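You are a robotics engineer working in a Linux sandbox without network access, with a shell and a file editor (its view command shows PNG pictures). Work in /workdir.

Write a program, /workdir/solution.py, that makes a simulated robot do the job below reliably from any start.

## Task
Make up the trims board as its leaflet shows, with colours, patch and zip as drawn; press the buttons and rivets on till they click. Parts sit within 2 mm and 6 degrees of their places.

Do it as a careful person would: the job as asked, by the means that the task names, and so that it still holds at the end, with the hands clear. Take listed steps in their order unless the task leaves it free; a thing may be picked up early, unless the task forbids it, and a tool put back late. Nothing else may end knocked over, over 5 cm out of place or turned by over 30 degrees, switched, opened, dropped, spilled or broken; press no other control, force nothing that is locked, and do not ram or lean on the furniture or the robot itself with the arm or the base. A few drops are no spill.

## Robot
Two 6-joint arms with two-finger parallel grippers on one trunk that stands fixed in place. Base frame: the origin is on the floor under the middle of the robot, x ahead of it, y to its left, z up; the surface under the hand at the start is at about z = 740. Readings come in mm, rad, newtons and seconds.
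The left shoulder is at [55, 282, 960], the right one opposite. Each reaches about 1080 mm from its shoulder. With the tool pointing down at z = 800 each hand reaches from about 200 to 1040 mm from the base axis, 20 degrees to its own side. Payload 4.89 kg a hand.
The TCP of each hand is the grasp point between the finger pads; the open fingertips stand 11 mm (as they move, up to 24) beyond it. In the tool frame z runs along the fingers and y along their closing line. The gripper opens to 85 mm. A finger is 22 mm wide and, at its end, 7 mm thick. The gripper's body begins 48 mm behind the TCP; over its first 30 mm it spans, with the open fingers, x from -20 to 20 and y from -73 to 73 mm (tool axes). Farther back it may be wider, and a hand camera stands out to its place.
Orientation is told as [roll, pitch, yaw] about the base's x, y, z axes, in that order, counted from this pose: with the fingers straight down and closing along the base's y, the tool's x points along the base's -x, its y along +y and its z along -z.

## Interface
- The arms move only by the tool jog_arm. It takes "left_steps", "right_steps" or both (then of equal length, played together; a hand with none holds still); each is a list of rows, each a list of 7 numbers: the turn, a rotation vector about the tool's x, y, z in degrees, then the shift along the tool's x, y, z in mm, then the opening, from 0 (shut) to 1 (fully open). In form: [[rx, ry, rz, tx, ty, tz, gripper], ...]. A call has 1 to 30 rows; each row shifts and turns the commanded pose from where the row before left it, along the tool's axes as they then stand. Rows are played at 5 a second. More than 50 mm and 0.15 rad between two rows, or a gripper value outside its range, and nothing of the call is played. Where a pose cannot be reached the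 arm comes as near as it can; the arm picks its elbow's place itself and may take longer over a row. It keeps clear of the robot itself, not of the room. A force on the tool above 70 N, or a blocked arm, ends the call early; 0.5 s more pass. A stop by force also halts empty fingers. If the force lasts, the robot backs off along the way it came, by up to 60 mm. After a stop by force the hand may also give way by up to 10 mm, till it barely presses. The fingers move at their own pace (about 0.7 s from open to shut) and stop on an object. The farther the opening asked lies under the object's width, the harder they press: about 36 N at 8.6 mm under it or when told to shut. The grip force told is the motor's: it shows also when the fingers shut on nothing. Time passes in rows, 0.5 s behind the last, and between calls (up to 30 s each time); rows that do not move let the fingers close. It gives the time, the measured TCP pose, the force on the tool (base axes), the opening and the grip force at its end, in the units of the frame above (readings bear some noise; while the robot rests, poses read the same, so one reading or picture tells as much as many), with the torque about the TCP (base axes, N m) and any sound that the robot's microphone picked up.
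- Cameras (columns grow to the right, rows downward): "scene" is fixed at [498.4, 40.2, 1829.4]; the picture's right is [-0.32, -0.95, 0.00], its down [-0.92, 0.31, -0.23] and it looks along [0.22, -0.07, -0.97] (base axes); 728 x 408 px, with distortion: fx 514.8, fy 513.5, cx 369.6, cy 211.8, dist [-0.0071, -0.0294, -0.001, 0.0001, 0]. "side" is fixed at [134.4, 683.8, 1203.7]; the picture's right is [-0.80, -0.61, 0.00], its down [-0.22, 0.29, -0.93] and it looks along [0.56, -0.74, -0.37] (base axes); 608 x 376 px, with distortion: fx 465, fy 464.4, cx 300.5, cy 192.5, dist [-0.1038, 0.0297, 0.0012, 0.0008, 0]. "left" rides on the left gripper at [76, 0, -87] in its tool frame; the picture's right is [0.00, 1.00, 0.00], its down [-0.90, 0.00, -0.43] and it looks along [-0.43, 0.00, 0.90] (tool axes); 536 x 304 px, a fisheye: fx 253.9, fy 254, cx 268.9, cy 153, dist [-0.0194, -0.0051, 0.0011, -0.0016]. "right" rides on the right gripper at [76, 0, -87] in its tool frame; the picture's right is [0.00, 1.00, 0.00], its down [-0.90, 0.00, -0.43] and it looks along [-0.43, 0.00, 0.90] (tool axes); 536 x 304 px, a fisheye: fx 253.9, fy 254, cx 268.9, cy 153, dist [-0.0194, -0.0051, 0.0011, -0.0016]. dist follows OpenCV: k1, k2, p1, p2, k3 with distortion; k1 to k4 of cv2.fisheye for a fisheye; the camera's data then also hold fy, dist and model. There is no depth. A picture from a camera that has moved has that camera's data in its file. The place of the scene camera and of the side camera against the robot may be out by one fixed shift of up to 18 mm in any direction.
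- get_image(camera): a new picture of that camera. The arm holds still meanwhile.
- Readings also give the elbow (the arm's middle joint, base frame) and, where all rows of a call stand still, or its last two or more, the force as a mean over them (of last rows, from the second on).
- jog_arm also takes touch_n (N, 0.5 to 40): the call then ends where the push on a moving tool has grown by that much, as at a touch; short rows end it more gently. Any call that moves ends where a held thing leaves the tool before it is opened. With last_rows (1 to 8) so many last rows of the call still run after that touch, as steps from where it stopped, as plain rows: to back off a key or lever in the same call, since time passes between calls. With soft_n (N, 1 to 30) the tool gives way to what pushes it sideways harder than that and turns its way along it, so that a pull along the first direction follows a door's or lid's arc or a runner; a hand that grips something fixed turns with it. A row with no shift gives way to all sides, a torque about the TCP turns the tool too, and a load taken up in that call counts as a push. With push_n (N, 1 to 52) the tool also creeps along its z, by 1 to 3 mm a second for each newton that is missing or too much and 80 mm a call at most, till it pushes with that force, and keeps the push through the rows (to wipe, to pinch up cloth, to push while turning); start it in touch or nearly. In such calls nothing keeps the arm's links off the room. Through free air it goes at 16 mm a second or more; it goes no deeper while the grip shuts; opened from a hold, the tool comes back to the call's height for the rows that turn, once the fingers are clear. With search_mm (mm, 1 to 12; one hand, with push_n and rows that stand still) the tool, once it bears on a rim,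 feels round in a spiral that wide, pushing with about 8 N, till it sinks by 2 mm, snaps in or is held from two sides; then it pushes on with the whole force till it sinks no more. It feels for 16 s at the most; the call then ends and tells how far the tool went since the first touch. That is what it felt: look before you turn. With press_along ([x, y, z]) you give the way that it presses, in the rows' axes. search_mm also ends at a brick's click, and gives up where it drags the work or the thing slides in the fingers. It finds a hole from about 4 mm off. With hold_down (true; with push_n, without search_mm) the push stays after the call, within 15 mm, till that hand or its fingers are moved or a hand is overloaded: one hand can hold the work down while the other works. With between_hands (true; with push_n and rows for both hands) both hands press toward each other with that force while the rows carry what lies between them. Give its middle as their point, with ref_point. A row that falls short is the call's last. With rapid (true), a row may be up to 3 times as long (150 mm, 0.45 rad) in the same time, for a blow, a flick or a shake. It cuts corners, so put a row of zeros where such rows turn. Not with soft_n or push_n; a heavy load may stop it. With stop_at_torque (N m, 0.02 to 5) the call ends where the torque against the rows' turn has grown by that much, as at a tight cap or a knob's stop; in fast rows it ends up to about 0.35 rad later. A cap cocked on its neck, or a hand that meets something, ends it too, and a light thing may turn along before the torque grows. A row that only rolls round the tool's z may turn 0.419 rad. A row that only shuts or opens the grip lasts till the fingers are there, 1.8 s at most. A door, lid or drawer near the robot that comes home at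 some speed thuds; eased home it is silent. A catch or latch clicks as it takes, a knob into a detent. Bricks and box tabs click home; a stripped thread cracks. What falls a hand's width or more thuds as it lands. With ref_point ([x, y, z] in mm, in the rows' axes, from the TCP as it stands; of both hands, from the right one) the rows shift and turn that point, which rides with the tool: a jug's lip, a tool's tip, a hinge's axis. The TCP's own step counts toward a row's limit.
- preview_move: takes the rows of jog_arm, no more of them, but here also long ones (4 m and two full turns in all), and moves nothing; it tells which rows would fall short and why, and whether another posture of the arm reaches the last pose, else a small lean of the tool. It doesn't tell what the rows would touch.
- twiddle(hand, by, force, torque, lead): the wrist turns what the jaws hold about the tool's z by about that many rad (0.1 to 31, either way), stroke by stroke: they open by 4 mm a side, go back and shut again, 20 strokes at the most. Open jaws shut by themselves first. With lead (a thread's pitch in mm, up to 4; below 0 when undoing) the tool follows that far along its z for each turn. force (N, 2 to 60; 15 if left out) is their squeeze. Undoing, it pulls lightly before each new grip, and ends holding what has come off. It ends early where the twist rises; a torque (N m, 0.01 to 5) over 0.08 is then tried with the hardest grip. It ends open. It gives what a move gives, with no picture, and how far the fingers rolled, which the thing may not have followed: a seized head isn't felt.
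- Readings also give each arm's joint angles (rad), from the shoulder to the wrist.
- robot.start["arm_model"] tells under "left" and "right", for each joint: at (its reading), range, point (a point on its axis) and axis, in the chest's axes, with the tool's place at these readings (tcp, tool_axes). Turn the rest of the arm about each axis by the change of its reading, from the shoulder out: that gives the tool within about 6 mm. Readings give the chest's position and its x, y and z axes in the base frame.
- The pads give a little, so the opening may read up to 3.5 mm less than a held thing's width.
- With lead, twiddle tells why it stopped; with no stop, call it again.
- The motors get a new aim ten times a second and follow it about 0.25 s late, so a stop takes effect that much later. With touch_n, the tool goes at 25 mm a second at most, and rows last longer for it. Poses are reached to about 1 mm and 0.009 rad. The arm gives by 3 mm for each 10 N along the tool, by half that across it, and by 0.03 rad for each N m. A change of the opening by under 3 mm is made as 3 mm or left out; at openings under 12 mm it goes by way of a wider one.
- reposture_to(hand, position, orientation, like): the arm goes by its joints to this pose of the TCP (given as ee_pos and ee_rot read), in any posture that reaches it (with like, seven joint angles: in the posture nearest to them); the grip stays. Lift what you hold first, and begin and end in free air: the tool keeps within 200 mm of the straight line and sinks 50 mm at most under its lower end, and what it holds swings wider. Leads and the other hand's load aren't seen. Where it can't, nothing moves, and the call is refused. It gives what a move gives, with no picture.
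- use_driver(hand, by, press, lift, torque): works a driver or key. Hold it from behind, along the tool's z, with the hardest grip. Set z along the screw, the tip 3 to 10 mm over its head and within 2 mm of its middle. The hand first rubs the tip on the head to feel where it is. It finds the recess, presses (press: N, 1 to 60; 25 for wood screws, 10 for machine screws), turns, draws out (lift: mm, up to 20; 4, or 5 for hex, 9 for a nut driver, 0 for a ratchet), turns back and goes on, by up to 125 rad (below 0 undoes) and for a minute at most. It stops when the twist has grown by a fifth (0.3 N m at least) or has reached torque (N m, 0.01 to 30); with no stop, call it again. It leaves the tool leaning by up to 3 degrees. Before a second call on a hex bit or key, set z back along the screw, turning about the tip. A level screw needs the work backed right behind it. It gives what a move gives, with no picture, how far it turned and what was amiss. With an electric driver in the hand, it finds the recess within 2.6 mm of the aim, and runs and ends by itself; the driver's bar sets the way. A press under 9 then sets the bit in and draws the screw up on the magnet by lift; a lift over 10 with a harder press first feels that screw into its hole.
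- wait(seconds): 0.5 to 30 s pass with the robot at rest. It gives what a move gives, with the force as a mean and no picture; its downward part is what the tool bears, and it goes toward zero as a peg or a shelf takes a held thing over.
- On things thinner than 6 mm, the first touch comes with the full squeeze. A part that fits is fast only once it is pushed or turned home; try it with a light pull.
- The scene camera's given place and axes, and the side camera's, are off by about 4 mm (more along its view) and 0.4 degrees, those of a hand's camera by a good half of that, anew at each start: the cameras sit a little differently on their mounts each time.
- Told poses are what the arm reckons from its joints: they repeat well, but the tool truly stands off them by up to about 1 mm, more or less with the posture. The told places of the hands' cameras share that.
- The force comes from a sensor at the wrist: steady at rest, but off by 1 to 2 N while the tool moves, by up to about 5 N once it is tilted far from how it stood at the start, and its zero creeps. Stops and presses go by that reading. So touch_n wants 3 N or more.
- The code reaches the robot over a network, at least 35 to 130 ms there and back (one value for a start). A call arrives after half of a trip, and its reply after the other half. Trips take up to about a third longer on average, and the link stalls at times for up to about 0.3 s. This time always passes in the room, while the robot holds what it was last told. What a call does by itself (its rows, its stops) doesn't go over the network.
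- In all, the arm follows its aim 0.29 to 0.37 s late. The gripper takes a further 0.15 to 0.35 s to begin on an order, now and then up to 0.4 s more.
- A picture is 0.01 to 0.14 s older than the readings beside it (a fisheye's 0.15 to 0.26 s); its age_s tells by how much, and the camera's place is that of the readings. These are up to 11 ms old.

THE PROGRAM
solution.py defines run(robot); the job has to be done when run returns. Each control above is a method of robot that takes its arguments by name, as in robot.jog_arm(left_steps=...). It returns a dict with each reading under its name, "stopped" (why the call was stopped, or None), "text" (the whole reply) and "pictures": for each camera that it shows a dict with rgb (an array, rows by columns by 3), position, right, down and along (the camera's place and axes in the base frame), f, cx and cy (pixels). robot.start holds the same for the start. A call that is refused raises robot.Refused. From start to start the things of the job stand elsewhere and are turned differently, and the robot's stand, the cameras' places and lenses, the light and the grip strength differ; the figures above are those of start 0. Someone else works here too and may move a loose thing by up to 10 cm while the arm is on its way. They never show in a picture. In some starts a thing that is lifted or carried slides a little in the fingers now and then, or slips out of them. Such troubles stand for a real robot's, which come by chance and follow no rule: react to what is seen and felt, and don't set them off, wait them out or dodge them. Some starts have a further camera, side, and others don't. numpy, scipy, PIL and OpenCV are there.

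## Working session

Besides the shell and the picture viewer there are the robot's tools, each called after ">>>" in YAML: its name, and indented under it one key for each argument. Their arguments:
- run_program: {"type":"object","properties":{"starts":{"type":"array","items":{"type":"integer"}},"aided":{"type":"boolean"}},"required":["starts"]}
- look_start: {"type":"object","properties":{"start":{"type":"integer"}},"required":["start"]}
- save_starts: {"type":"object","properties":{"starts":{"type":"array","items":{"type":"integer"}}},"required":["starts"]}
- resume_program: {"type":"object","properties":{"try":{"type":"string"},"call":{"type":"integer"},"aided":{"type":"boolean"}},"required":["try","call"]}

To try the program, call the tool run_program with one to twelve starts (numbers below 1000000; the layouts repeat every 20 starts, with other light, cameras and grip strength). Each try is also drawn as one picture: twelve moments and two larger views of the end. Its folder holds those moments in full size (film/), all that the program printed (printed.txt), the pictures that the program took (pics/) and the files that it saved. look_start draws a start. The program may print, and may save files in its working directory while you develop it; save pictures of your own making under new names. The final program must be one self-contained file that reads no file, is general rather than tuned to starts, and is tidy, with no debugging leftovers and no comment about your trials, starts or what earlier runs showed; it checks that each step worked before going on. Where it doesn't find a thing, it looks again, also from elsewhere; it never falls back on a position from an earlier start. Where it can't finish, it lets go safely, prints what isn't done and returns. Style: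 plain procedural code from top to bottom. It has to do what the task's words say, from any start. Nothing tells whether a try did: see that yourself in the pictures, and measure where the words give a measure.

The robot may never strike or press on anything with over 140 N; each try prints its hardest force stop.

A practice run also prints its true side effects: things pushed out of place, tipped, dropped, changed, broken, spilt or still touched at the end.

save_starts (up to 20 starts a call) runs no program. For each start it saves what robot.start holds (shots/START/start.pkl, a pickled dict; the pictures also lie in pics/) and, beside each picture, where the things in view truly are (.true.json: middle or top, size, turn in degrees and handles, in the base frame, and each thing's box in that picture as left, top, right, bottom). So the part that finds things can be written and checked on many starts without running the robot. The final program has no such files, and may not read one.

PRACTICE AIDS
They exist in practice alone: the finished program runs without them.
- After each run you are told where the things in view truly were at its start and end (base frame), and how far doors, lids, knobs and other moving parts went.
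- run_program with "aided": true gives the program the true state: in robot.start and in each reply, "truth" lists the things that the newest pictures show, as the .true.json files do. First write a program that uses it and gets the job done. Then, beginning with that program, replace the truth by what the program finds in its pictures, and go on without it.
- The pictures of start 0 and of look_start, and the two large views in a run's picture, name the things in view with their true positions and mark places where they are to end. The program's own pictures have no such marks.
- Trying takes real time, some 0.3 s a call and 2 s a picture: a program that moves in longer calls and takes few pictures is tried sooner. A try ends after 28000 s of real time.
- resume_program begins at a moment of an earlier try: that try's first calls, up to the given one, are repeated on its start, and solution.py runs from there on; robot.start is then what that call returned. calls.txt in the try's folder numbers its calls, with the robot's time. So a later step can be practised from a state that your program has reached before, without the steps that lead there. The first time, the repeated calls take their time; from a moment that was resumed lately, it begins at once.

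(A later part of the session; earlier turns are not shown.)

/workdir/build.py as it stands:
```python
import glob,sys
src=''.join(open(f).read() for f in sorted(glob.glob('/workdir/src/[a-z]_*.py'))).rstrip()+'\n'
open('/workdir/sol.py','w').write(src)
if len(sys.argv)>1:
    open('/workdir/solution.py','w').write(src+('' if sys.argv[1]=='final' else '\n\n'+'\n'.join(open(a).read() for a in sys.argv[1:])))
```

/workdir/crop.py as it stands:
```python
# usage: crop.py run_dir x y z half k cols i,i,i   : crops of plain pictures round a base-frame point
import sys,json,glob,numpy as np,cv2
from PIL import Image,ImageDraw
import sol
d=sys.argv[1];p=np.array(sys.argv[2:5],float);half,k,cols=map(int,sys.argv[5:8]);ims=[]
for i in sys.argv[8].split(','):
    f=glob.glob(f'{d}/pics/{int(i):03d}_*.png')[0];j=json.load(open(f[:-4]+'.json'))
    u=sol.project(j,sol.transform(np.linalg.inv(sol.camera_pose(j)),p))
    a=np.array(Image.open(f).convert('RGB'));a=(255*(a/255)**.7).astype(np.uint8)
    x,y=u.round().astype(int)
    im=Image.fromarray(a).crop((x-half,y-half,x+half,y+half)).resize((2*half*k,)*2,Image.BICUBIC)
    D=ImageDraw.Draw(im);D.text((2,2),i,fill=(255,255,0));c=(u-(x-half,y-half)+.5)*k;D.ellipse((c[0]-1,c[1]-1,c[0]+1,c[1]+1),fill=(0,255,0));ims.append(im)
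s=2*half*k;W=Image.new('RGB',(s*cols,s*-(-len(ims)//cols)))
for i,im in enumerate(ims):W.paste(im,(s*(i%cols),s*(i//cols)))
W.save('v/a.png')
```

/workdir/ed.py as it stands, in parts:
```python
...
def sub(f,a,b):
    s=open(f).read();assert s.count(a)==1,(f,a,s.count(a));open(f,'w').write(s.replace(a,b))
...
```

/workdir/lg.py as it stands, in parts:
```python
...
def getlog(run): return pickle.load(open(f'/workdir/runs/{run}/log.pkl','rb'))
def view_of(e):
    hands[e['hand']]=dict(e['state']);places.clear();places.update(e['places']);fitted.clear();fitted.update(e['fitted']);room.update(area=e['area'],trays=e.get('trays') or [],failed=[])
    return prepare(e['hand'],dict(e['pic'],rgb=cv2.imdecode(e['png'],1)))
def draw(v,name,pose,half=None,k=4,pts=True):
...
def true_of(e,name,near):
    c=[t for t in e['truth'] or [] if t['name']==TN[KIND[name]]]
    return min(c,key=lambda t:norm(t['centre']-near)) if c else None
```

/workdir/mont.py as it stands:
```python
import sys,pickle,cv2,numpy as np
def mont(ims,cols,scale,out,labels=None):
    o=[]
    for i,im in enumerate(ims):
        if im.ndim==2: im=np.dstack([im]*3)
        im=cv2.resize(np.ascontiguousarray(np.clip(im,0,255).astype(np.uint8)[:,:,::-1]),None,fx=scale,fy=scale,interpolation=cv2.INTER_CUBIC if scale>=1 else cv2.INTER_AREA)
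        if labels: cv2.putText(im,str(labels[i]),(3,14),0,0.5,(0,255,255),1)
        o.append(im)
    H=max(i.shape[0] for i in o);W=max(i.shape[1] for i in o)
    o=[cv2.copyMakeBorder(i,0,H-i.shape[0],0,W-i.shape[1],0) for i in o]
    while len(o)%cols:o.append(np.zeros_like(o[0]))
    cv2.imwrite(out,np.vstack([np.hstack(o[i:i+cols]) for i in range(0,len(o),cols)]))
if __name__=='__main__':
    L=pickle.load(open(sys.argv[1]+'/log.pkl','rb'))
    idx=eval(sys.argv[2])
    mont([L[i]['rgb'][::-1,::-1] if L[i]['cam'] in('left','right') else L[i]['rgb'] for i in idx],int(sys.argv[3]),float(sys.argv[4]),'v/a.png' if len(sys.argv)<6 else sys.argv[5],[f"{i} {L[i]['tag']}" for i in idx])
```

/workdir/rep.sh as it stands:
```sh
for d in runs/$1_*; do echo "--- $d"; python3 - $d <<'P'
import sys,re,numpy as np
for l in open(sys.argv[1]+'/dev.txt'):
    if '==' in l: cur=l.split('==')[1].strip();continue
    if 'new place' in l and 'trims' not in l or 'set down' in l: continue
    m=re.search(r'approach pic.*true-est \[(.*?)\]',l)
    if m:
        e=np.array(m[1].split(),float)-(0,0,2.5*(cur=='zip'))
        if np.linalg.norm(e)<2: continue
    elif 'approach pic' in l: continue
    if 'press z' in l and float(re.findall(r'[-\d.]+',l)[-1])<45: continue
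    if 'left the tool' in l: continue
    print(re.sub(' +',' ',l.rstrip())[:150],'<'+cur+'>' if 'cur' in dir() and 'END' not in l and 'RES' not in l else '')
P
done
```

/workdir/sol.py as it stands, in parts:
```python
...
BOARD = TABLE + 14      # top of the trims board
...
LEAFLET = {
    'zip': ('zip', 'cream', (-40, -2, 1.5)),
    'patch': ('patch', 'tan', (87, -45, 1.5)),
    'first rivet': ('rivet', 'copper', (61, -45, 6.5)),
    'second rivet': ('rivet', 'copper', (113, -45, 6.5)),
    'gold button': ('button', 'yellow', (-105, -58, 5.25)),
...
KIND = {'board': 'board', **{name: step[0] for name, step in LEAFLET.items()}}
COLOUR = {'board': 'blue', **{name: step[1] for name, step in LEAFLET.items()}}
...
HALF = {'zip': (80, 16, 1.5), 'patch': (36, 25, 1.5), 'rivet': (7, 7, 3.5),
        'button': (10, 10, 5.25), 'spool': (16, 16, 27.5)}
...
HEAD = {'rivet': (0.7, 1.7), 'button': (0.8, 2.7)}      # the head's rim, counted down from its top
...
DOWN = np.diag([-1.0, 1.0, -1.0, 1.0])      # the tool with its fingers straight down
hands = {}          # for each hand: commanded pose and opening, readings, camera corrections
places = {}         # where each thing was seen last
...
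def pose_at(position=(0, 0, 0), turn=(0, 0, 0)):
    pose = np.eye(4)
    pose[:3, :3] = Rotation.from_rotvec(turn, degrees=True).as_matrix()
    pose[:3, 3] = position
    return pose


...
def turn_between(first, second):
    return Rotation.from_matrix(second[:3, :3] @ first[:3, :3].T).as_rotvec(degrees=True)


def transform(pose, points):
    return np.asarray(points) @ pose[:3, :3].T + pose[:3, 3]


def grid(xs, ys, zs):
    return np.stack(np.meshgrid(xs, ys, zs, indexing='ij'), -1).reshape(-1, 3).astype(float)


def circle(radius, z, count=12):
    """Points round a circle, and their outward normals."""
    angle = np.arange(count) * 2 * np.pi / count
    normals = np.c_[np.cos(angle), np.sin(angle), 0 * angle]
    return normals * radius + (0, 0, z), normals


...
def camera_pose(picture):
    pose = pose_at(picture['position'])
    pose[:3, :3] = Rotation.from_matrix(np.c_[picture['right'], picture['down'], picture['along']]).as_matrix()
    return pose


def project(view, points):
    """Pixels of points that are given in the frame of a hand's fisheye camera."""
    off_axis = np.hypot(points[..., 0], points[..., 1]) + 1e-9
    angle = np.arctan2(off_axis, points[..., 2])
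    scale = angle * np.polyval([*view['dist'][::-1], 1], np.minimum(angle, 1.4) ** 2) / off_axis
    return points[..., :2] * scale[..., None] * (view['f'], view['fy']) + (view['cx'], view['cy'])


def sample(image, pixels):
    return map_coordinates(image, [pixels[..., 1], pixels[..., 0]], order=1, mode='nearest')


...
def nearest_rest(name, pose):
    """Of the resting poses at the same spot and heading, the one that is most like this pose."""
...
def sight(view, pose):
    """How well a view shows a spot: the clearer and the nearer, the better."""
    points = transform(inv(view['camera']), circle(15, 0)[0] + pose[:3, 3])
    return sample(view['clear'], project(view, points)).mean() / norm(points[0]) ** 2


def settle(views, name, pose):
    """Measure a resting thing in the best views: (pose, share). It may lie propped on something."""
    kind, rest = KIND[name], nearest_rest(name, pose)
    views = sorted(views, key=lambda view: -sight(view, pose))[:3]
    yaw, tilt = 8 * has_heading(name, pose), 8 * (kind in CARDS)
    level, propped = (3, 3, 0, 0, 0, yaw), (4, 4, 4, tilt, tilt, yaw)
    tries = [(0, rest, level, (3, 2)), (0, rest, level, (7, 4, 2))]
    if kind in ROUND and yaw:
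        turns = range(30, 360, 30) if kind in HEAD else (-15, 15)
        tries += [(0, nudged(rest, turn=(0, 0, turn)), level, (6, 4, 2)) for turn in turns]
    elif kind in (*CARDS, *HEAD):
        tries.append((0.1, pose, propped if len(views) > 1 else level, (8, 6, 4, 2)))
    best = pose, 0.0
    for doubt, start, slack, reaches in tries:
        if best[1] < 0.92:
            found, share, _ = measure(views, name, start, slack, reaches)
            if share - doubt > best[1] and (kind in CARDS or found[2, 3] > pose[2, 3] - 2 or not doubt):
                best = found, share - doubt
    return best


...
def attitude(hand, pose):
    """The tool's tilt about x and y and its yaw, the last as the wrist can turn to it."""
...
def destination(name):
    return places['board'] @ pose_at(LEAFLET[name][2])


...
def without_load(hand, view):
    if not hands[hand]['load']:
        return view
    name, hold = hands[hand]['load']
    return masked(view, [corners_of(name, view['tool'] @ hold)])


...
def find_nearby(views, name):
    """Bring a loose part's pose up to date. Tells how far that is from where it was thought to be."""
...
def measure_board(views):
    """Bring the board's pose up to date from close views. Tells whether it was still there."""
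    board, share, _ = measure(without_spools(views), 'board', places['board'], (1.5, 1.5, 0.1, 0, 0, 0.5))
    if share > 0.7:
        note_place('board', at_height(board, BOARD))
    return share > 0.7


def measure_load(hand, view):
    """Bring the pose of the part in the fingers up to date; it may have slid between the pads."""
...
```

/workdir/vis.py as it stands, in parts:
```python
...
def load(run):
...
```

```bash
cd /workdir && bash rep.sh 027
```

```text
--- runs/027_start101
 171.5 TROUBLE move the left hand lost its part pic 25 <first rivet>
 308.4 approach pic 44 right [ 0. 0. 20.] true-est [-0.1 0.1 3.7] z 759.0 tilt 167 <second rivet>
 335.4 NOT seated second rivet sh 0.90 pic 47 <second rivet>
 335.4 TROUBLE check_place the second rivet does not show in its place pic 47 <second rivet>
 366.3 press z 785.5 F [-1.6 2.9 47.3] <second rivet>
 367.6 press z 785.4 F [-3.1 0.2 55.5] <second rivet>
 372.2 TROUBLE press_home the second rivet did not click pic 50 <second rivet>
 461.5 approach pic 65 right [0. 0. 0.] true-est [0.7 0.3 2.5] z 760.0 tilt 180 <second rivet>
 465.8 gap 9.7 tip z 761.3 F [-0.3 -0.3 5.2] <second rivet>
 467.9 gap 26.4 tip z 761.8 F [ 0.7 0.1 -0.2] <second rivet>
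 469.9 TROUBLE pick the fingers missed the second rivet pic 65 <second rivet>
 472.7 new place trims board [800.0, -136.0, 761.0] 153.0 0 <second rivet>
 477.1 board True [ 0.2 -2.7] 0.82 sh 0.91 <second rivet>
 531.3 approach pic 76 right [ 0. 0. 80.] true-est [0. 0.6 2.5] z 760.0 tilt 180 <second rivet>
 535.4 gap 9.7 tip z 759.7 F [-1.6 -1. 2.6] <second rivet>
 536.9 gap 26.4 tip z 758.3 F [-0.5 0.1 -0.3] <second rivet>
 538.8 TROUBLE pick the fingers missed the second rivet pic 76 <second rivet>
 564.4 survey pic 83 ['second rivet off 3'] <second rivet>
 614.9 approach pic 87 right [ 0. 0. -50.] true-est [-0.1 -0.5 2.5] z 760.0 tilt 180 <second rivet>
 618.9 gap 9.7 tip z 759.8 F [ 0.7 -0.3 2.7] <second rivet>
 620.6 gap 26.4 tip z 759.2 F [ 0.1 -0.1 0.9] <second rivet>
 622.6 TROUBLE pick the fingers missed the second rivet pic 87 <second rivet>
 710.2 approach pic 102 right [ 0. 0. 40.] true-est [0.4 0.3 2.5] z 760.0 tilt 180 <second rivet>
 714.4 gap 9.7 tip z 761.5 F [-1.2 0.2 5.8] <second rivet>
 716.4 gap 26.4 tip z 761.9 F [ 0.6 0.8 -0.2] <second rivet>
 718.3 TROUBLE pick the fingers missed the second rivet pic 102 <second rivet>
 726.3 NOT seated second rivet sh 0.31 pic 105 <second rivet>
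 743.5 survey pic 109 ['second rivet off 3'] <second rivet>
 780.8 approach pic 113 right [ 0. 0. -40.] true-est [-0.2 -0.8 2.5] z 760.0 tilt 180 <second rivet>
 785.4 gap 8.7 tip z 760.1 F [3.2 0.9 2.1] <second rivet>
 786.9 gap 26.0 tip z 759.1 F [ 2.3 -0.1 -0.2] <second rivet>
 788.9 TROUBLE pick the fingers missed the second rivet pic 113 <second rivet>
 858.4 approach pic 124 right [-6. 32. 10.] true-est [0.3 0.4 2.5] z 760.0 tilt 180 <second rivet>
 864.0 gap 8.7 tip z 758.2 F [ 1.3 -0.2 2.7] <second rivet>
 865.5 gap 26.0 tip z 757.6 F [0.6 0.6 0.3] <second rivet>
 867.4 TROUBLE pick the fingers missed the second rivet pic 124 <second rivet>
 867.4 TROUBLE fit the second rivet could not be put on pic 124 <second rivet>
 872.0 RESULT ['second rivet 7.7 dz -1.0 tilt 180', 'gold button 211.1 dz 2.0 tilt 0', 'silver button 196.6 dz 2.0 tilt 0', 'black button 190.5 dz 2.0 
 872.0 END cpu 205 pics 125 ['black button', 'gold button', 'green spool', 'red button', 'second rivet', 'silver button', 'white spool', 'yellow spool 
--- runs/027_start114
 305.7 board True [0.1 0.1] -0.00 sh 0.82 <gold button>
 352.9 thread False err [ 1.2 -1.2 9.6] [0. 0.1 0.1] F [-0.1 -0.3 0.3] <gold button>
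 398.7 thread True err [-0.2 1.1 2.3] [-0.2 -0.2 -0.1] F [-0.6 -1.2 10. ] <gold button>
 417.7 board True [0.1 0.2] -0.06 sh 0.80 <gold button>
 501.2 TROUBLE move the left hand lost its part pic 53 <black button>
 809.8 RESULT ok 
 809.8 END cpu 56 pics 89 [] 
--- runs/027_start117
 136.5 TROUBLE move the left hand lost its part pic 20 <patch>
 382.6 TROUBLE move the left hand lost its part pic 46 <second rivet>
 484.3 TROUBLE move the left hand lost its part pic 61 <second rivet>
 578.6 survey pic 80 ['second rivet off 3'] <second rivet>
 602.5 approach pic 84 right [0. 0. 0.] true-est [0.9 0.6 2.5] z 746.0 tilt 61 <second rivet>
 606.8 gap 6.8 tip z 742.6 F [ 0.3 0. -0.1] <second rivet>
 608.4 gap 26.4 tip z 742.9 F [ 0.4 0. -0.3] <second rivet>
 610.3 TROUBLE pick the fingers missed the second rivet pic 84 <second rivet>
 699.5 survey pic 103 ['second rivet off 5'] <second rivet>
1071.9 TROUBLE move the right hand lost its part pic 139 <yellow spool>
1189.6 load pic 155 slip [ 7.8 0.2 -3.1] [ -0. -12.3 -0.1] sh 1.00 true-est [2. 7.5 3.7] z 858.0 tilt 0 <yellow spool>
1224.5 thread False err [-0.7 -2. 25.2] [ 0.1 0. -0.2] F [ 0.4 -0.2 1.6] <yellow spool>
1238.5 thread False err [-0.4 -0.5 25.8] [ 0.2 -0.2 -0. ] F [0. 0.2 1.7] <yellow spool>
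1238.5 TROUBLE put_on the yellow spool does not go on pic 158 <yellow spool>
1299.4 nearby moved 81.2 pic 168 true-est [ 0.7 -0.4 -0.5] z 767.0 tilt 0 zz 1.00 <yellow spool>
1482.2 NOT seated patch sh 1.00 pic 190 <green spool>
1500.5 RESULT ok 
1500.5 END cpu 233 pics 197 [] 
```

```bash
cd /workdir && sed -n '/yellow spool/,/white spool/p' runs/027_start117/dev.txt | cut -c1-170; cat > t30.py <<'E'
from lg import *
L=getlog('027_start117');ims=[];lab=[]
for i,e in enumerate(L):
    if e['state']['load'] and e['name']=='yellow spool':
        v=view_of(e);n,h=e['state']['load'];v['rgb']=(255*(v['rgb']/255)**.9).astype(np.uint8)
        ims.append(draw(v,n,v['tool']@h,70,2));lab.append(f'{i} before')
        measure_load(e['hand'],v);h2=hands[e['hand']]['load'][1]
        ims.append(draw(v,n,v['tool']@h2,70,2));lab.append(f'{i} after')
        t=true_of(e,n,(v['tool']@h)[:3,3])
        print(i,h[:3,3],turn_between(DOWN,h),'->',h2[:3,3],turn_between(DOWN,h2),'true',transform(inv(v['tool']),t['centre']),t['tilt'],attitude(e['hand'],v['tool']))
mont(ims,4,1,'v/a.png',lab)
E
rm -f v/a.png; python3 t30.py
```

```text
1004.5 == yellow spool
1020.3   approach pic 137 right [24. -7. 74.] true-est [ 0.6  0.7 -0.3] z 755.0 tilt 90
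1048.0   set down yellow spool [ 662.2 -319.6  767.5]
1055.3    new place sample spool [662.0, -320.0, 767.0] 27.0 0
1061.3   approach pic 139 right [ 1. 16. -5.] true-est [-0.5 -0.6 -0.5] z 767.0 tilt 0
1071.9     ['line_up', 'move'] ['stopped in row 7 (right hand): the held thing left the tool;']
1071.9 TROUBLE move the right hand lost its part pic 139
1080.5    new place sample spool [765.0, -149.0, 763.0] -22.0 90
1132.7   approach pic 150 right [ -23.    9. -112.] true-est [-0.2 -0.4 -0.3] z 763.0 tilt 90
1158.3   set down yellow spool [ 682.6 -160.3  767.5]
1164.6    new place sample spool [683.0, -160.0, 767.0] 36.0 0
1176.2   approach pic 154 right [ 0. 16. -0.] true-est [ 0.5 -0.3 -0.5] z 767.0 tilt 0
1189.6   load pic 155 slip [ 7.8  0.2 -3.1] [ -0.  -12.3  -0.1] sh 1.00 true-est [2.  7.5 3.7] z 858.0 tilt 0
1224.5   thread False err [-0.7 -2.  25.2] [ 0.1  0.  -0.2] F [ 0.4 -0.2  1.6]
1238.5   thread False err [-0.4 -0.5 25.8] [ 0.2 -0.2 -0. ] F [0.  0.2 1.7]
1238.5 TROUBLE put_on the yellow spool does not go on pic 158
1255.3   set down yellow spool [ 682.4 -159.8  767.5]
1265.0    new place sample spool [684.0, -145.0, 767.0] -60.0 0
1297.4    new place sample spool [643.0, -215.0, 767.0] -61.0 0
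1299.4   nearby moved 81.2 pic 168 true-est [ 0.7 -0.4 -0.5] z 767.0 tilt 0 zz 1.00
1314.0   approach pic 172 right [ 0. 16.  0.] true-est [ 0.6 -0.4 -0.5] z 767.0 tilt 0
1344.3    new place sample spool [912.0, 1.0, 781.0] -178.0 0
1344.3 == white spool
155 [-6.93  0.   29.01] [  0. -16.   0.] -> [-15.28   0.24  29.85] [  0.03 -28.3    0.06] true [-6.75  0.16 28.56] 0 [  15.82   -4.27 -105.69]
156 [-15.28   0.24  29.85] [  0.03 -28.3    0.06] -> [-15.3    0.22  29.86] [  0.02 -28.29   0.06] true [-7.1  -0.17 28.87] 12 [  27.05   -7.93 -105.58]
157 [-15.3    0.22  29.86] [  0.02 -28.29   0.06] -> [-15.46   0.21  29.85] [  0.02 -28.29   0.05] true [-7.44  0.03 28.9 ] 12 [ 27.94  -2.72 -95.67]
158 [-15.46   0.21  29.85] [  0.02 -28.29   0.05] -> [-15.17   0.2   29.87] [  0.02 -28.3    0.05] true [-6.79 -0.32 28.68] 12 [ 27.94  -2.72 -95.67]
173 [-7.86  0.   28.44] [  0. -16.   0.] -> [-8.24  0.19 28.42] [  0.03 -16.01   0.06] true [-7.88 -0.08 28.74] 0 [  14.51   -6.98 -115.68]
174 [-8.24  0.19 28.42] [  0.03 -16.01   0.06] -> [-8.64  0.08 28.4 ] [  0.03 -16.01   0.05] true [-8.54 -0.32 28.65] 0 [  14.51   -6.98 -115.68]
```

View /workdir/v/a.png

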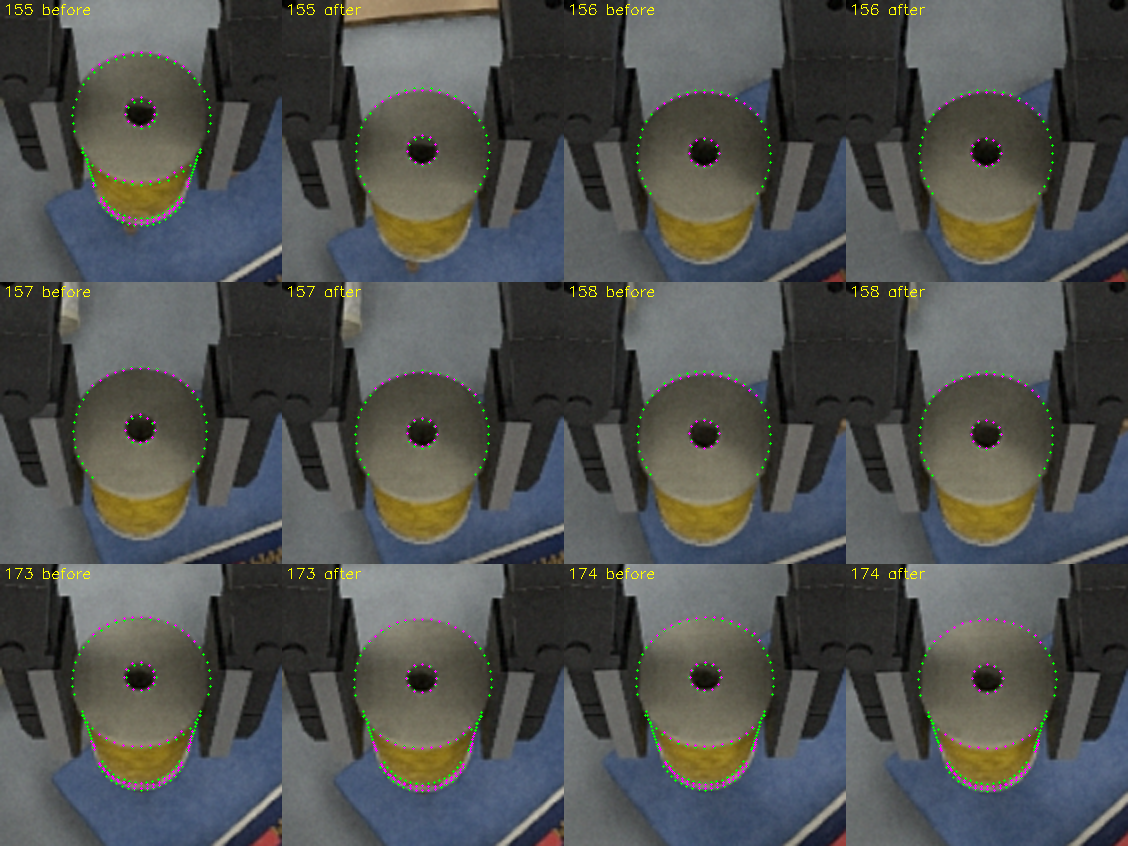

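```bash
cd /workdir && cat t22.py; cat par.sh; cat mont.py; nproc; cat > mkstud.py <<'E'
from lg import *
D=[]
for d in sorted(glob.glob('runs/0[12]*_start*')):
    if not os.path.exists(d+'/log.pkl') or int(d[5:8])<14: continue
    L=getlog(d[5:]);i=0
    while i<len(L)-2:
        es=L[i:i+3]
        if all(e.get('name') and KIND.get(e['name']) in HEAD and 'approach' in e['stack'] and 'close_views' in e['stack'] for e in es):
            if i+3<len(L) and 'approach' in L[i+3]['stack'] and 'close_views' not in L[i+3]['stack']: es=L[i:i+4]
            n=es[0]['name'];t=true_of(es[2],n,es[0]['places'][n][:3,3])
            if t and norm(t['centre']-es[0]['places'][n][:3,3])<25:
                D.append(dict(run=d[5:],i=i,name=n,es=es,true=t))
            i+=len(es)
        else: i+=1
pickle.dump(D,open('studs.pkl','wb'))
import collections
print(len(D),collections.Counter((COLOUR[d['name']],int(round(d['true']['tilt']/30)*30)) for d in D))
E
python3 mkstud.py
```

```text
from lg import *
# margins of is_seated and measure_load in logged views
M=[];_m=sol.measure
def m(*a,**k):
    r=_m(*a,**k);M.append(r);return r
sol.measure=m
def seat(r,i,V,n,snap):
    snapped.clear()
    if snap: snapped.add(n)
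    del M[:];ok=is_seated(V,n);pose,share,_=M[-1]
    place=nudged(destination(n),(0,0,1.2*(KIND[n] in HEAD and not snap)));W=V if KIND[n]=='spool' else without_spools(V)
    g=np.array([match(W,[g],place[None])[0] for g in marks(n,place)]);sc=g.prod();d=norm(pose[:3,3]-place[:3,3])
    if not ok or not(share>.68 and sc>.25 and d<1.5 or KIND[n] in HEAD and sc>.72): print(r[:3]+r[9:],i,n,ok,'sh %.2f d %.1f'%(share,d),g)
for r in sorted(sum([glob.glob('runs/'+a) for a in sys.argv[2:]],[]))[int(sys.argv[1])::2]:
    r=r[5:];L=getlog(r);done=0
    for i,e in enumerate(L):
        n=e['name']
        if 'check_place' in e['stack']:
            V=[view_of(e)];measure_board(V);seat(r,i,V,n,'press_home' in e['stack'])
        elif 'check_all' in e['stack'] and not done:
            done=1;V=[view_of(x) for x in L[i:i+3]];measure_board(V)
            for n in LEAFLET: seat(r,'all',V,n,1)
        elif e['stack'][-1:]==['line_up']:
            v=view_of(e)
            if KIND[n] in HEAD and v['tool'][2,3]>830: continue
            del M[:]
            try: measure_load(e['hand'],v)
            except Trouble: pass
            s=max(x[1] for x in M)
            if s<.62: print(r[:3]+r[9:],i,n,'LOAD %.2f %.2f'%(M[0][1],s))
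s=$1;shift;python3 build.py
OMP_NUM_THREADS=1 python3 $s 0 "$@" > o0.txt 2>&1 & sleep 2; OMP_NUM_THREADS=1 python3 $s 1 "$@" > o1.txt 2>&1; wait; cat o0.txt o1.txt
import sys,pickle,cv2,numpy as np
def mont(ims,cols,scale,out,labels=None):
    o=[]
    for i,im in enumerate(ims):
        if im.ndim==2: im=np.dstack([im]*3)
        im=cv2.resize(np.ascontiguousarray(np.clip(im,0,255).astype(np.uint8)[:,:,::-1]),None,fx=scale,fy=scale,interpolation=cv2.INTER_CUBIC if scale>=1 else cv2.INTER_AREA)
        if labels: cv2.putText(im,str(labels[i]),(3,14),0,0.5,(0,255,255),1)
        o.append(im)
    H=max(i.shape[0] for i in o);W=max(i.shape[1] for i in o)
    o=[cv2.copyMakeBorder(i,0,H-i.shape[0],0,W-i.shape[1],0) for i in o]
    while len(o)%cols:o.append(np.zeros_like(o[0]))
    cv2.imwrite(out,np.vstack([np.hstack(o[i:i+cols]) for i in range(0,len(o),cols)]))
if __name__=='__main__':
    L=pickle.load(open(sys.argv[1]+'/log.pkl','rb'))
    idx=eval(sys.argv[2])
    mont([L[i]['rgb'][::-1,::-1] if L[i]['cam'] in('left','right') else L[i]['rgb'] for i in idx],int(sys.argv[3]),float(sys.argv[4]),'v/a.png' if len(sys.argv)<6 else sys.argv[5],[f"{i} {L[i]['tag']}" for i in idx])
2
51 Counter({('copper', 0): 14, ('copper', 180): 10, ('copper', 60): 4, ('yellow', 0): 3, ('silver', 0): 3, ('red', 0): 3, ('silver', 150): 3, ('yellow', 180): 2, ('yellow', 60): 2, ('black', 60): 2, ('black', 0): 2, ('silver', 180): 2, ('red', 60): 1})
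```

```bash
cd /workdir && cat > t31.py <<'E'
from lg import *
D=pickle.load(open('studs.pkl','rb'));ims=[];lab=[]
D=[d for d in D if len(d['es'])==4]
D.sort(key=lambda d:(COLOUR[d['name']],d['true']['tilt']))
for d in D:
    for e in (d['es'][0],d['es'][3]):
        v=view_of(e);p=transform(inv(v['camera']),d['true']['centre']);u=project(v,p);h=int(16*254/norm(p))
        im=cv2.getRectSubPix((255*(v['rgb']/255)**.75).astype(np.uint8),(2*h+1,)*2,tuple(map(float,u)))
        ims.append(cv2.resize(im,(96,96),interpolation=cv2.INTER_CUBIC)[::-1,::-1]);lab.append(d['true']['tilt'] if len(ims)%2 else '')
mont(ims,14,1,'v/a.png',lab)
print(D[0]['true'])
E
rm -f v/a.png; python3 t31.py
```

```text
{'name': 'tack button', 'centre': [711.0, 61.0, 745.0], 'size': [20.0, 20.0, 10.0], 'yaw': -108.0, 'tilt': 0, 'foot_top_z': [740.0, 750.0]}
```

View /workdir/v/a.png

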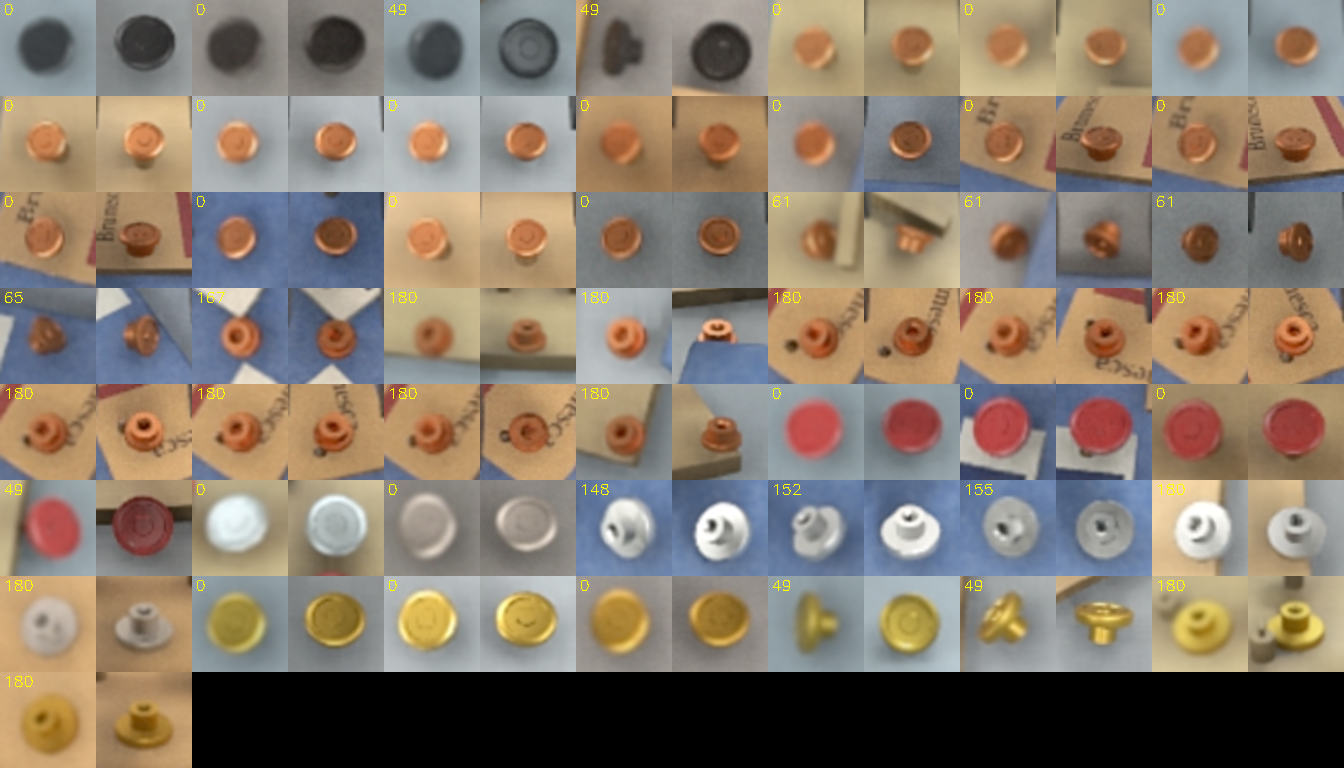

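```bash
cd /workdir && cat > mk114.py <<'E'
from lg import *
import json
L=getlog('027_start114');ref=[e for e in L if e['hand']=='left' and e['name']=='black button'][0]
rel=inv(camera_pose(ref['pic']))@ref['state']['pose']
def ent(i,gap,c):
    f=f'runs/026_start114/pics/{i}_left';j=json.load(open(f+'.json'));rgb=cv2.imread(f+'.png')[...,::-1]
    pl=dict(ref['places']);pl['board']=pose_at((677.5,-30.6,BOARD),(0,0,-178));pl['black button']=pose_at(c)
    for n in ref['fitted']: pl[n]=pl['board']@pose_at(LEAFLET[n][2])
    return dict(ref,pic=j,png=cv2.imencode('.png',rgb)[1],state=dict(ref['state'],pose=camera_pose(j)@rel,gap=gap,load=None),places=pl)
D=[]
for idx,c,t in (((422,424,426,430),(667,52,759),180),((478,480,482,486),(696,28,764),180),((522,524,526,530),(699,27,762),150),((569,571,573,577),(695,24,764),180),((642,644,646,650),(701,30,762),150),((686,688,690,694),(699,32,762),150)):
    D.append(dict(run='026_114',i=idx[0],name='black button',es=[ent(i,85 if k<3 else 32,c) for k,i in enumerate(idx)],true=dict(centre=c,tilt=t)))
pickle.dump(D,open('studs114.pkl','wb'))
E
python3 mk114.py; cat > t32.py <<'E'
from lg import *
D=pickle.load(open('studs.pkl','rb'))+pickle.load(open('studs114.pkl','rb'))
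D.sort(key=lambda d:(COLOUR[d['name']],d['true']['tilt']))
def hole(views,c,r=3.2,q=0):
    spots=c+grid(np.arange(-6,6.1,.75),np.arange(-6,6.1,.75),np.arange(-3,11,1.5))
    out=[]
    for v in views:
        f=lambda p:sample(v['tones'][...,2],project(v,transform(inv(v['camera']),p)))
        out.append(np.percentile(f(spots[:,None]+circle(r,0,8)[0]),q,axis=1)-f(spots))
    out=np.array(out);m=np.median(out,0);k=m.argmax()
    return m[k],spots[k]-c
for d in D:
    V=[view_of(e) for e in d['es']];c=np.array(d['true']['centre'],float)
    a,p=hole(V[:3],c);b,p2=hole(V[:3],c,3.2,25)
    print(d['run'][:3],d['run'][-3:],d['i'],COLOUR[d['name']],d['true']['tilt'],'%.3f %.3f %.3f'%(a,b,hole(V[-1:],c)[0]),p)
E
python3 t32.py
```

```text
022 rt1 142 black 0 0.029 0.036 0.040 [ 0.    5.25 -3.  ]
022 rt7 232 black 0 0.008 0.048 0.099 [-4.5  0.   9. ]
022 rt1 138 black 49 0.036 0.049 0.117 [ 1.5  -3.75  7.5 ]
022 rt7 228 black 49 0.024 0.099 0.140 [3.75 0.75 6.  ]
026 114 522 black 150 0.079 0.198 0.541 [ 0.   -3.75  0.  ]
026 114 642 black 150 0.149 0.234 0.240 [-1.5  1.5  1.5]
026 114 686 black 150 0.272 0.413 0.302 [-0.75  3.    7.5 ]
026 114 422 black 180 0.116 0.447 0.847 [ 6.   4.5 10.5]
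026 114 478 black 180 0.244 0.432 0.886 [-2.25 -6.    0.  ]
026 114 569 black 180 0.589 0.649 0.796 [-1.5  -5.25  4.5 ]
022 rt1 33 copper 0 0.013 0.159 0.124 [5.25 0.   1.5 ]
022 rt1 56 copper 0 0.016 0.046 0.084 [ 3.   6.  -1.5]
022 rt1 71 copper 0 0.017 0.048 0.076 [-3.75 -1.5   6.  ]
022 t16 33 copper 0 0.060 0.318 0.237 [ 3.75 -5.25  1.5 ]
022 t16 45 copper 0 0.120 0.197 0.248 [-4.5  0.  -3. ]
022 t16 60 copper 0 0.108 0.202 0.232 [-5.25  0.   -1.5 ]
022 rt7 33 copper 0 0.075 0.130 0.200 [-3.  6.  0.]
022 rt7 57 copper 0 0.038 0.089 0.153 [-1.5  6.  -1.5]
022 rt7 80 copper 0 0.068 0.142 0.227 [ 0.  -1.5  1.5]
022 rt7 117 copper 0 0.127 0.219 0.195 [-2.25  6.    0.  ]
022 rt7 143 copper 0 0.083 0.153 0.236 [-2.25  6.    0.  ]
022 rt7 165 copper 0 0.065 0.117 0.112 [-4.5   2.25 10.5 ]
027 101 33 copper 0 0.052 0.202 0.076 [ 2.25 -0.75  7.5 ]
027 117 104 copper 0 0.058 0.119 0.221 [-3.75 -3.75 -3.  ]
022 rt1 41 copper 61 0.112 0.332 0.089 [-1.5 -4.5 -1.5]
022 rt7 53 copper 61 0.130 0.244 0.386 [ 0.75 -4.5   1.5 ]
027 117 81 copper 61 0.105 0.251 0.153 [ 3.   -3.75 -1.5 ]
022 rt7 98 copper 65 0.202 0.318 0.311 [-4.5  0.  -1.5]
027 101 41 copper 167 0.633 0.683 0.243 [-1.5  0.   4.5]
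022 rt1 67 copper 180 0.347 0.384 0.386 [0. 0. 3.]
022 t16 41 copper 180 0.510 0.696 0.641 [ 0.75 -0.75  3.  ]
027 101 62 copper 180 0.519 0.604 0.644 [0. 0. 3.]
027 101 73 copper 180 0.572 0.615 0.898 [ 0.   -0.75  4.5 ]
027 101 84 copper 180 0.576 0.691 1.049 [0.  0.  4.5]
027 101 99 copper 180 0.523 0.561 1.225 [0.  0.  4.5]
027 101 110 copper 180 0.591 0.645 0.912 [0.75 0.   4.5 ]
027 101 121 copper 180 0.404 0.499 0.447 [-0.75  0.    4.5 ]
027 117 58 copper 180 0.618 0.654 0.506 [-0.75 -0.75  3.  ]
022 rt1 167 red 0 0.012 0.023 0.061 [-1.5  4.5 10.5]
022 rt7 249 red 0 0.185 0.403 0.223 [-6.  6. -3.]
024 t54 54 red 0 0.050 0.106 0.138 [-3.75  0.75  6.  ]
022 rt1 163 red 49 0.077 0.194 0.105 [-5.25  6.    6.  ]
022 rt1 121 silver 0 0.001 0.015 0.041 [0.75 2.25 4.5 ]
022 t16 161 silver 0 0.040 0.146 0.150 [ 3.   -0.75  0.  ]
022 rt7 207 silver 0 0.013 0.034 0.044 [ 0.75  0.   -3.  ]
022 t16 116 silver 148 0.510 0.675 1.302 [-1.5  1.5  4.5]
022 t16 138 silver 152 0.278 0.405 0.877 [0.75 1.5  6.  ]
022 t16 124 silver 155 0.746 1.025 1.008 [-1.5  0.   3. ]
022 t16 101 silver 180 0.706 0.733 1.086 [0.  0.  4.5]
022 rt7 203 silver 180 0.450 0.458 0.385 [-0.75  0.    6.  ]
022 rt1 104 yellow 0 0.012 0.032 0.122 [-6.    0.75  3.  ]
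022 t16 84 yellow 0 0.071 0.103 0.179 [-3.   0.   4.5]
022 rt7 186 yellow 0 0.009 0.038 0.067 [ 3. -6.  6.]
022 rt1 100 yellow 49 0.117 0.205 0.058 [-3.   -3.75  0.  ]
022 t16 80 yellow 49 0.131 0.242 0.198 [-6.    0.75  3.  ]
022 rt1 96 yellow 180 0.486 0.518 0.547 [0.  0.  4.5]
022 rt7 182 yellow 180 0.512 0.568 0.434 [-0.75  0.    6.  ]
```

```bash
cd /workdir && sed -n '/== gold/,/== silver/p' runs/027_start114/dev.txt | cut -c1-170; cat > t30.py <<'E'
from lg import *
L=getlog('027_start114');ims=[];lab=[]
for i,e in enumerate(L):
    if e['state']['load'] and e['name'] in('gold button','silver button'):
        v=view_of(e);n,h=e['state']['load'];v['rgb']=(255*(v['rgb']/255)**.9).astype(np.uint8)
        ims.append(draw(v,n,v['tool']@h,45,3));lab.append(f'{i} before')
        measure_load(e['hand'],v);h2=hands[e['hand']]['load'][1]
        t=true_of(e,n,(v['tool']@h)[:3,3]);b0=places['board'];measure_board([without_load(e['hand'],v)])
        print(i,h[:3,3],turn_between(DOWN,h),'->',h2[:3,3],'true',transform(inv(v['tool']),t['centre']),t['tilt'],attitude(e['hand'],v['tool']),destination(n)[:3,3],true_of(e,'board',b0[:3,3]))
mont(ims,4,1,'v/a.png',lab)
E
rm -f v/a.png; python3 t30.py; cp v/a.png v/b.png; rm v/a.png; python3 crop.py runs/025_start101 919 -130 765 50 3 4 227,230,256,259
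```

```text
 277.2 == gold button
 290.7   approach pic 37 left [0. 0. 0.] true-est [ 0.   0.8 -0.2] z 761.0 tilt 0
 305.7   board True [0.1 0.1] -0.00 sh 0.82
 352.9   thread False err [ 1.2 -1.2  9.6] [0.  0.1 0.1] F [-0.1 -0.3  0.3]
 398.7   thread True err [-0.2  1.1  2.3] [-0.2 -0.2 -0.1] F [-0.6 -1.2 10. ]
 403.2    new place waist patch [586.0, 10.0, 755.0] -177.0 0
 403.2    new place zip card [714.0, -27.0, 758.0] -177.0 0
 403.2    new place tack button [777.0, 32.0, 761.0] -78.0 0
 403.2    new place patch rivet [560.0, 8.0, 761.0] 34.0 0
 403.2    new place patch rivet [612.0, 11.0, 761.0] 34.0 0
 417.7   board True [0.1 0.2] -0.06 sh 0.80
 417.7 == silver button
38 [-0.2   0.   23.45] [0. 0. 0.] -> [ 1.5   0.   23.45] true [ 0.18  0.62 25.5 ] 0 [ 0.    0.   22.52] [779.79  30.93 759.25] {'name': 'trims board', 'centre': [677.0, -31.0, 761.0], 'size': [260.0, 180.0, 42.0], 'yaw': -178.0, 'tilt': 0, 'foot_top_z': [740.0, 782.0]}
39 [-0.2   0.   23.45] [0. 0. 0.] -> [-0.18  0.   23.45] true [ 0.09  0.58 25.6 ] 0 [ 0.    0.   22.52] [779.9   31.05 759.25] {'name': 'trims board', 'centre': [677.0, -31.0, 761.0], 'size': [260.0, 180.0, 42.0], 'yaw': -178.0, 'tilt': 0, 'foot_top_z': [740.0, 782.0]}
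40 [-0.18  0.   23.45] [0. 0. 0.] -> [-0.18  0.   23.45] true [ 0.3 -0.1 25.1] 5 [ 0.01  0.13 22.4 ] [778.29  31.42 759.25] {'name': 'trims board', 'centre': [676.0, -31.0, 761.0], 'size': [260.0, 180.0, 42.0], 'yaw': -177.0, 'tilt': 0, 'foot_top_z': [740.0, 782.0]}
41 [-0.18  0.   23.45] [0. 0. 0.] -> [-0.18  0.   23.45] true [ 0.77 -0.44 25.4 ] 5 [ 0.01  0.13 22.4 ] [778.42  31.59 759.25] {'name': 'trims board', 'centre': [676.0, -31.0, 761.0], 'size': [260.0, 180.0, 42.0], 'yaw': -177.0, 'tilt': 0, 'foot_top_z': [740.0, 782.0]}
46 [ 0.64  0.   23.55] [0. 0. 0.] -> [ 0.61  0.   23.55] true [ 0.4   0.01 23.8 ] 1 [-0.09 -0.24 42.57] [734.92  29.49 759.25] {'name': 'trims board', 'centre': [675.0, -31.0, 761.0], 'size': [260.0, 180.0, 42.0], 'yaw': -177.0, 'tilt': 0, 'foot_top_z': [740.0, 782.0]}
47 [ 0.64  0.   23.55] [0. 0. 0.] -> [ 0.61  0.   23.55] true [ 1.05 -0.3  23.9 ] 1 [ 0.33  0.07 42.51] [734.78  29.15 759.25] {'name': 'trims board', 'centre': [675.0, -31.0, 761.0], 'size': [260.0, 180.0, 42.0], 'yaw': -177.0, 'tilt': 0, 'foot_top_z': [740.0, 782.0]}
```

View /workdir/v/b.png

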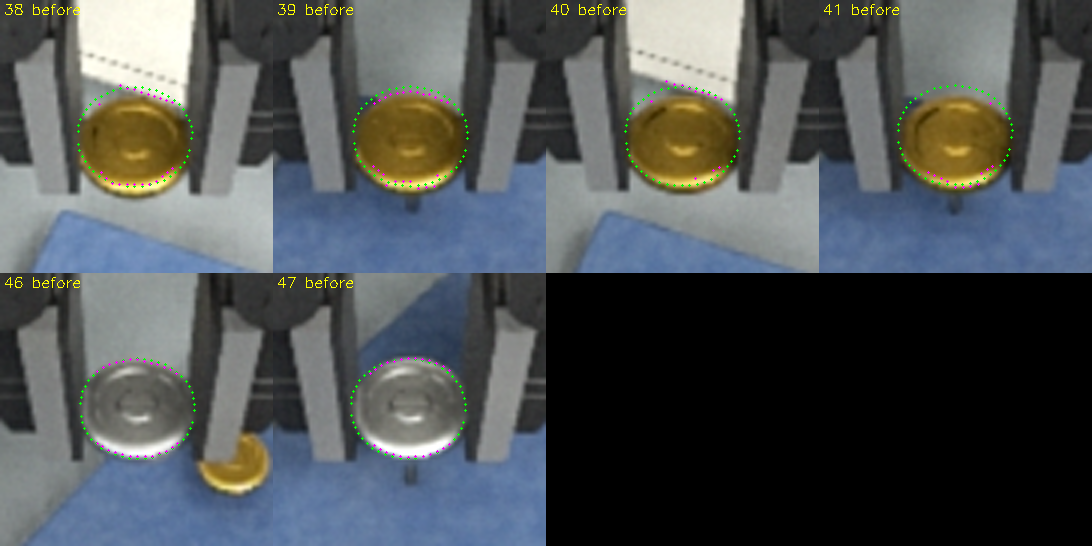

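View /workdir/v/a.png

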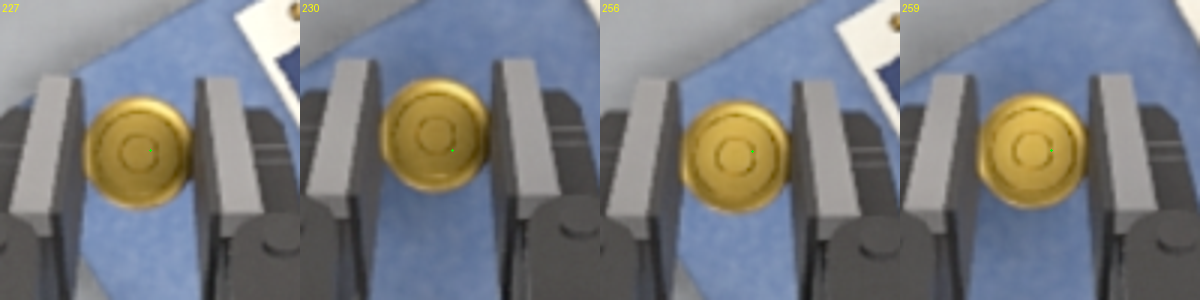

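```bash
cd /workdir && cat ed.py && cat > e40.py <<'E'
from ed import *
sub(B,'''def settle(views, name, pose):
    """Measure a resting thing in the best views: (pose, share). It may lie propped on something."""
    kind, rest = KIND[name], nearest_rest(name, pose)
    views = sorted(views, key=lambda view: -sight(view, pose))[:3]
''','''def find_hole(views, name, pose):
    """The dark hole that a button or a rivet shows if it lies on its head, or None. It takes three close views."""
    views = [view for view in views if sight(view, pose) > 260 ** -2]
    if KIND[name] not in HEAD or len(views) < 3:
        return None
    across = np.arange(-7.5, 7.6, 0.75)
    spots = pose[:3, 3] + grid(across, across, np.arange(1.5, 13, 1.5))
    points = spots[:, None] + np.r_[[(0, 0, 0)], circle(3.2, 0, 8)[0]]
    light = np.array([sample(view['tones'][..., 2], project(view, transform(inv(view['camera']), points)))
                      for view in views])
    depth = np.median(light[..., 1:].min(2) - light[..., 0], axis=0)
    return spots[depth.argmax()] if depth.max() > 0.24 else None


def settle(views, name, pose):
    """Measure a resting thing in the best views: (pose, share). It may lie propped on something."""
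    views = sorted(views, key=lambda view: -sight(view, pose))
    kind, hole = KIND[name], find_hole(views, name, pose)
    if hole is not None:
        pose = pose_at(hole - (0, 0, HALF[kind][2]), (0, 180, 0))
    views, rest = views[:3], nearest_rest(name, pose)
''')
E
python3 e40.py; cat > t33.py <<'E'
from lg import *
D=pickle.load(open('studs.pkl','rb'))+pickle.load(open('studs114.pkl','rb'))
D.sort(key=lambda d:(COLOUR[d['name']],d['true']['tilt']))
_med=np.median;H=[]
def depth(views,name,pose):
    def med(*a,**k):
        r=_med(*a,**k);H.append(r.max());return r
    np.median=med;del H[:];find_hole(views,name,pose);np.median=_med
    return H[-1] if H else -1
for d in D[int(sys.argv[1])::2]:
    V=[view_of(e) for e in d['es'][::-1]][::-1];c=np.array(d['true']['centre'],float);n=d['name'];o='';bad=0
    for W in (V[:3],V)[:len(V)-2]:
        try:
            find_nearby(W,n);p=places[n];tl=np.degrees(np.arccos(np.clip(p[2,2],-1,1)));dp=depth(W,n,p)
            o+=' | %s %.0f h%.2f'%((p[:3,3]-c).round(1),tl,dp);bad|=norm(p[:3,3]-c)>2 or abs(tl-d['true']['tilt'])>20 or .17<dp<.32 or dp==-1
        except Trouble: o+=' LOST';bad=1
    if bad: print(d['run'][:3],d['run'][-3:],d['i'],COLOUR[n],d['true']['tilt'],c[2],o)
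E
bash par.sh t33.py
```

```text
A,B,C,D='src/a_head.py','src/b_vision.py','src/c_motion.py','src/d_task.py'
def sub(f,a,b):
    s=open(f).read();assert s.count(a)==1,(f,a,s.count(a));open(f,'w').write(s.replace(a,b))
def fn(f,name,new):
    import re
    s=open(f).read();m=re.search(r'^def '+name+r'\(.*?(?=^def |^# ----|\Z)',s,re.S|re.M);assert m,name
    open(f,'w').write(s[:m.start()]+(new.strip('\n')+'\n\n\n' if new.strip() else '')+s[m.end():])
026 114 522 black 150 762.0  | [-0.8 -0.5 -2.8] 0 h0.08 | [-0.9 -0.6 -2.8] 0 h0.13
026 114 686 black 150 762.0  | [-1.9 -1.6  4.3] 180 h0.32 | [-1.2 -2.9 -1.1] 49 h0.24
026 114 478 black 180 764.0  | [-1.4 -2.4  0.5] 180 h0.26 | [-1.4 -2.5  0.7] 180 h0.52
022 rt7 80 copper 0 761.0  | [-0.   0.7  4.5] 180 h0.06 | [-0.1  0.6  4.7] 180 h0.05
022 rt7 143 copper 0 761.0  | [0.  0.7 4.6] 180 h0.06 | [0.3 0.9 4.4] 180 h0.03
022 rt1 41 copper 61 754.0  | [-0.6 -2.3 -0.3] 0 h0.11 | [-0.5 -0.8 -0.3] 61 h0.07
027 117 81 copper 61 746.0  | [-0.9 -0.6 -2.5] 0 h0.11 | [-0.9 -0.6 -2.5] 0 h0.08
027 101 73 copper 180 760.0  | [ 0.4 -0.3  0.4] 180 h0.50 | [ 0.9  0.8 -2.5] 180 h0.50
027 101 121 copper 180 760.0  | [ 0.8 -0.2 -2.5] 180 h0.39 | [ 0.3 -0.1 -2.5] 180 h0.37
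022 t16 138 silver 152 763.0  | [-2.1 -1.5 -2.1] 49 h0.23 | [0.3 1.  3.7] 180 h0.53
026 114 642 black 150 762.0  | [-1.6 -1.1 -2.8] 0 h0.14 | [-1.8 -1.1 -2.8] 0 h0.16
026 114 422 black 180 759.0  | [8.6 2.6 0.2] 180 h0.63 | [8.8 2.6 0.2] 180 h0.67
026 114 569 black 180 764.0  | [-0.4 -2.4  0.1] 180 h0.55 | [-0.4 -2.3 -0. ] 180 h0.60
022 rt7 117 copper 0 761.0  | [-0.4  0.2  4.7] 180 h0.07 | [-0.4  0.1  4.8] 180 h0.02
027 101 110 copper 180 760.0  | [ 1.3 -0.1 -2.5] 180 h0.54 | [0.5 0.3 0.4] 180 h0.53
022 t16 161 silver 0 761.0  LOST
022 t16 116 silver 148 764.0  | [-0.1 -0.4  2.5] 180 h0.57 | [-0.3  0.2  2.1] 180 h0.62
022 t16 124 silver 155 763.0  | [ 0.7 -0.3  1.3] 180 h0.70 | [ 0.6 -0.2  1.2] 180 h0.81
```

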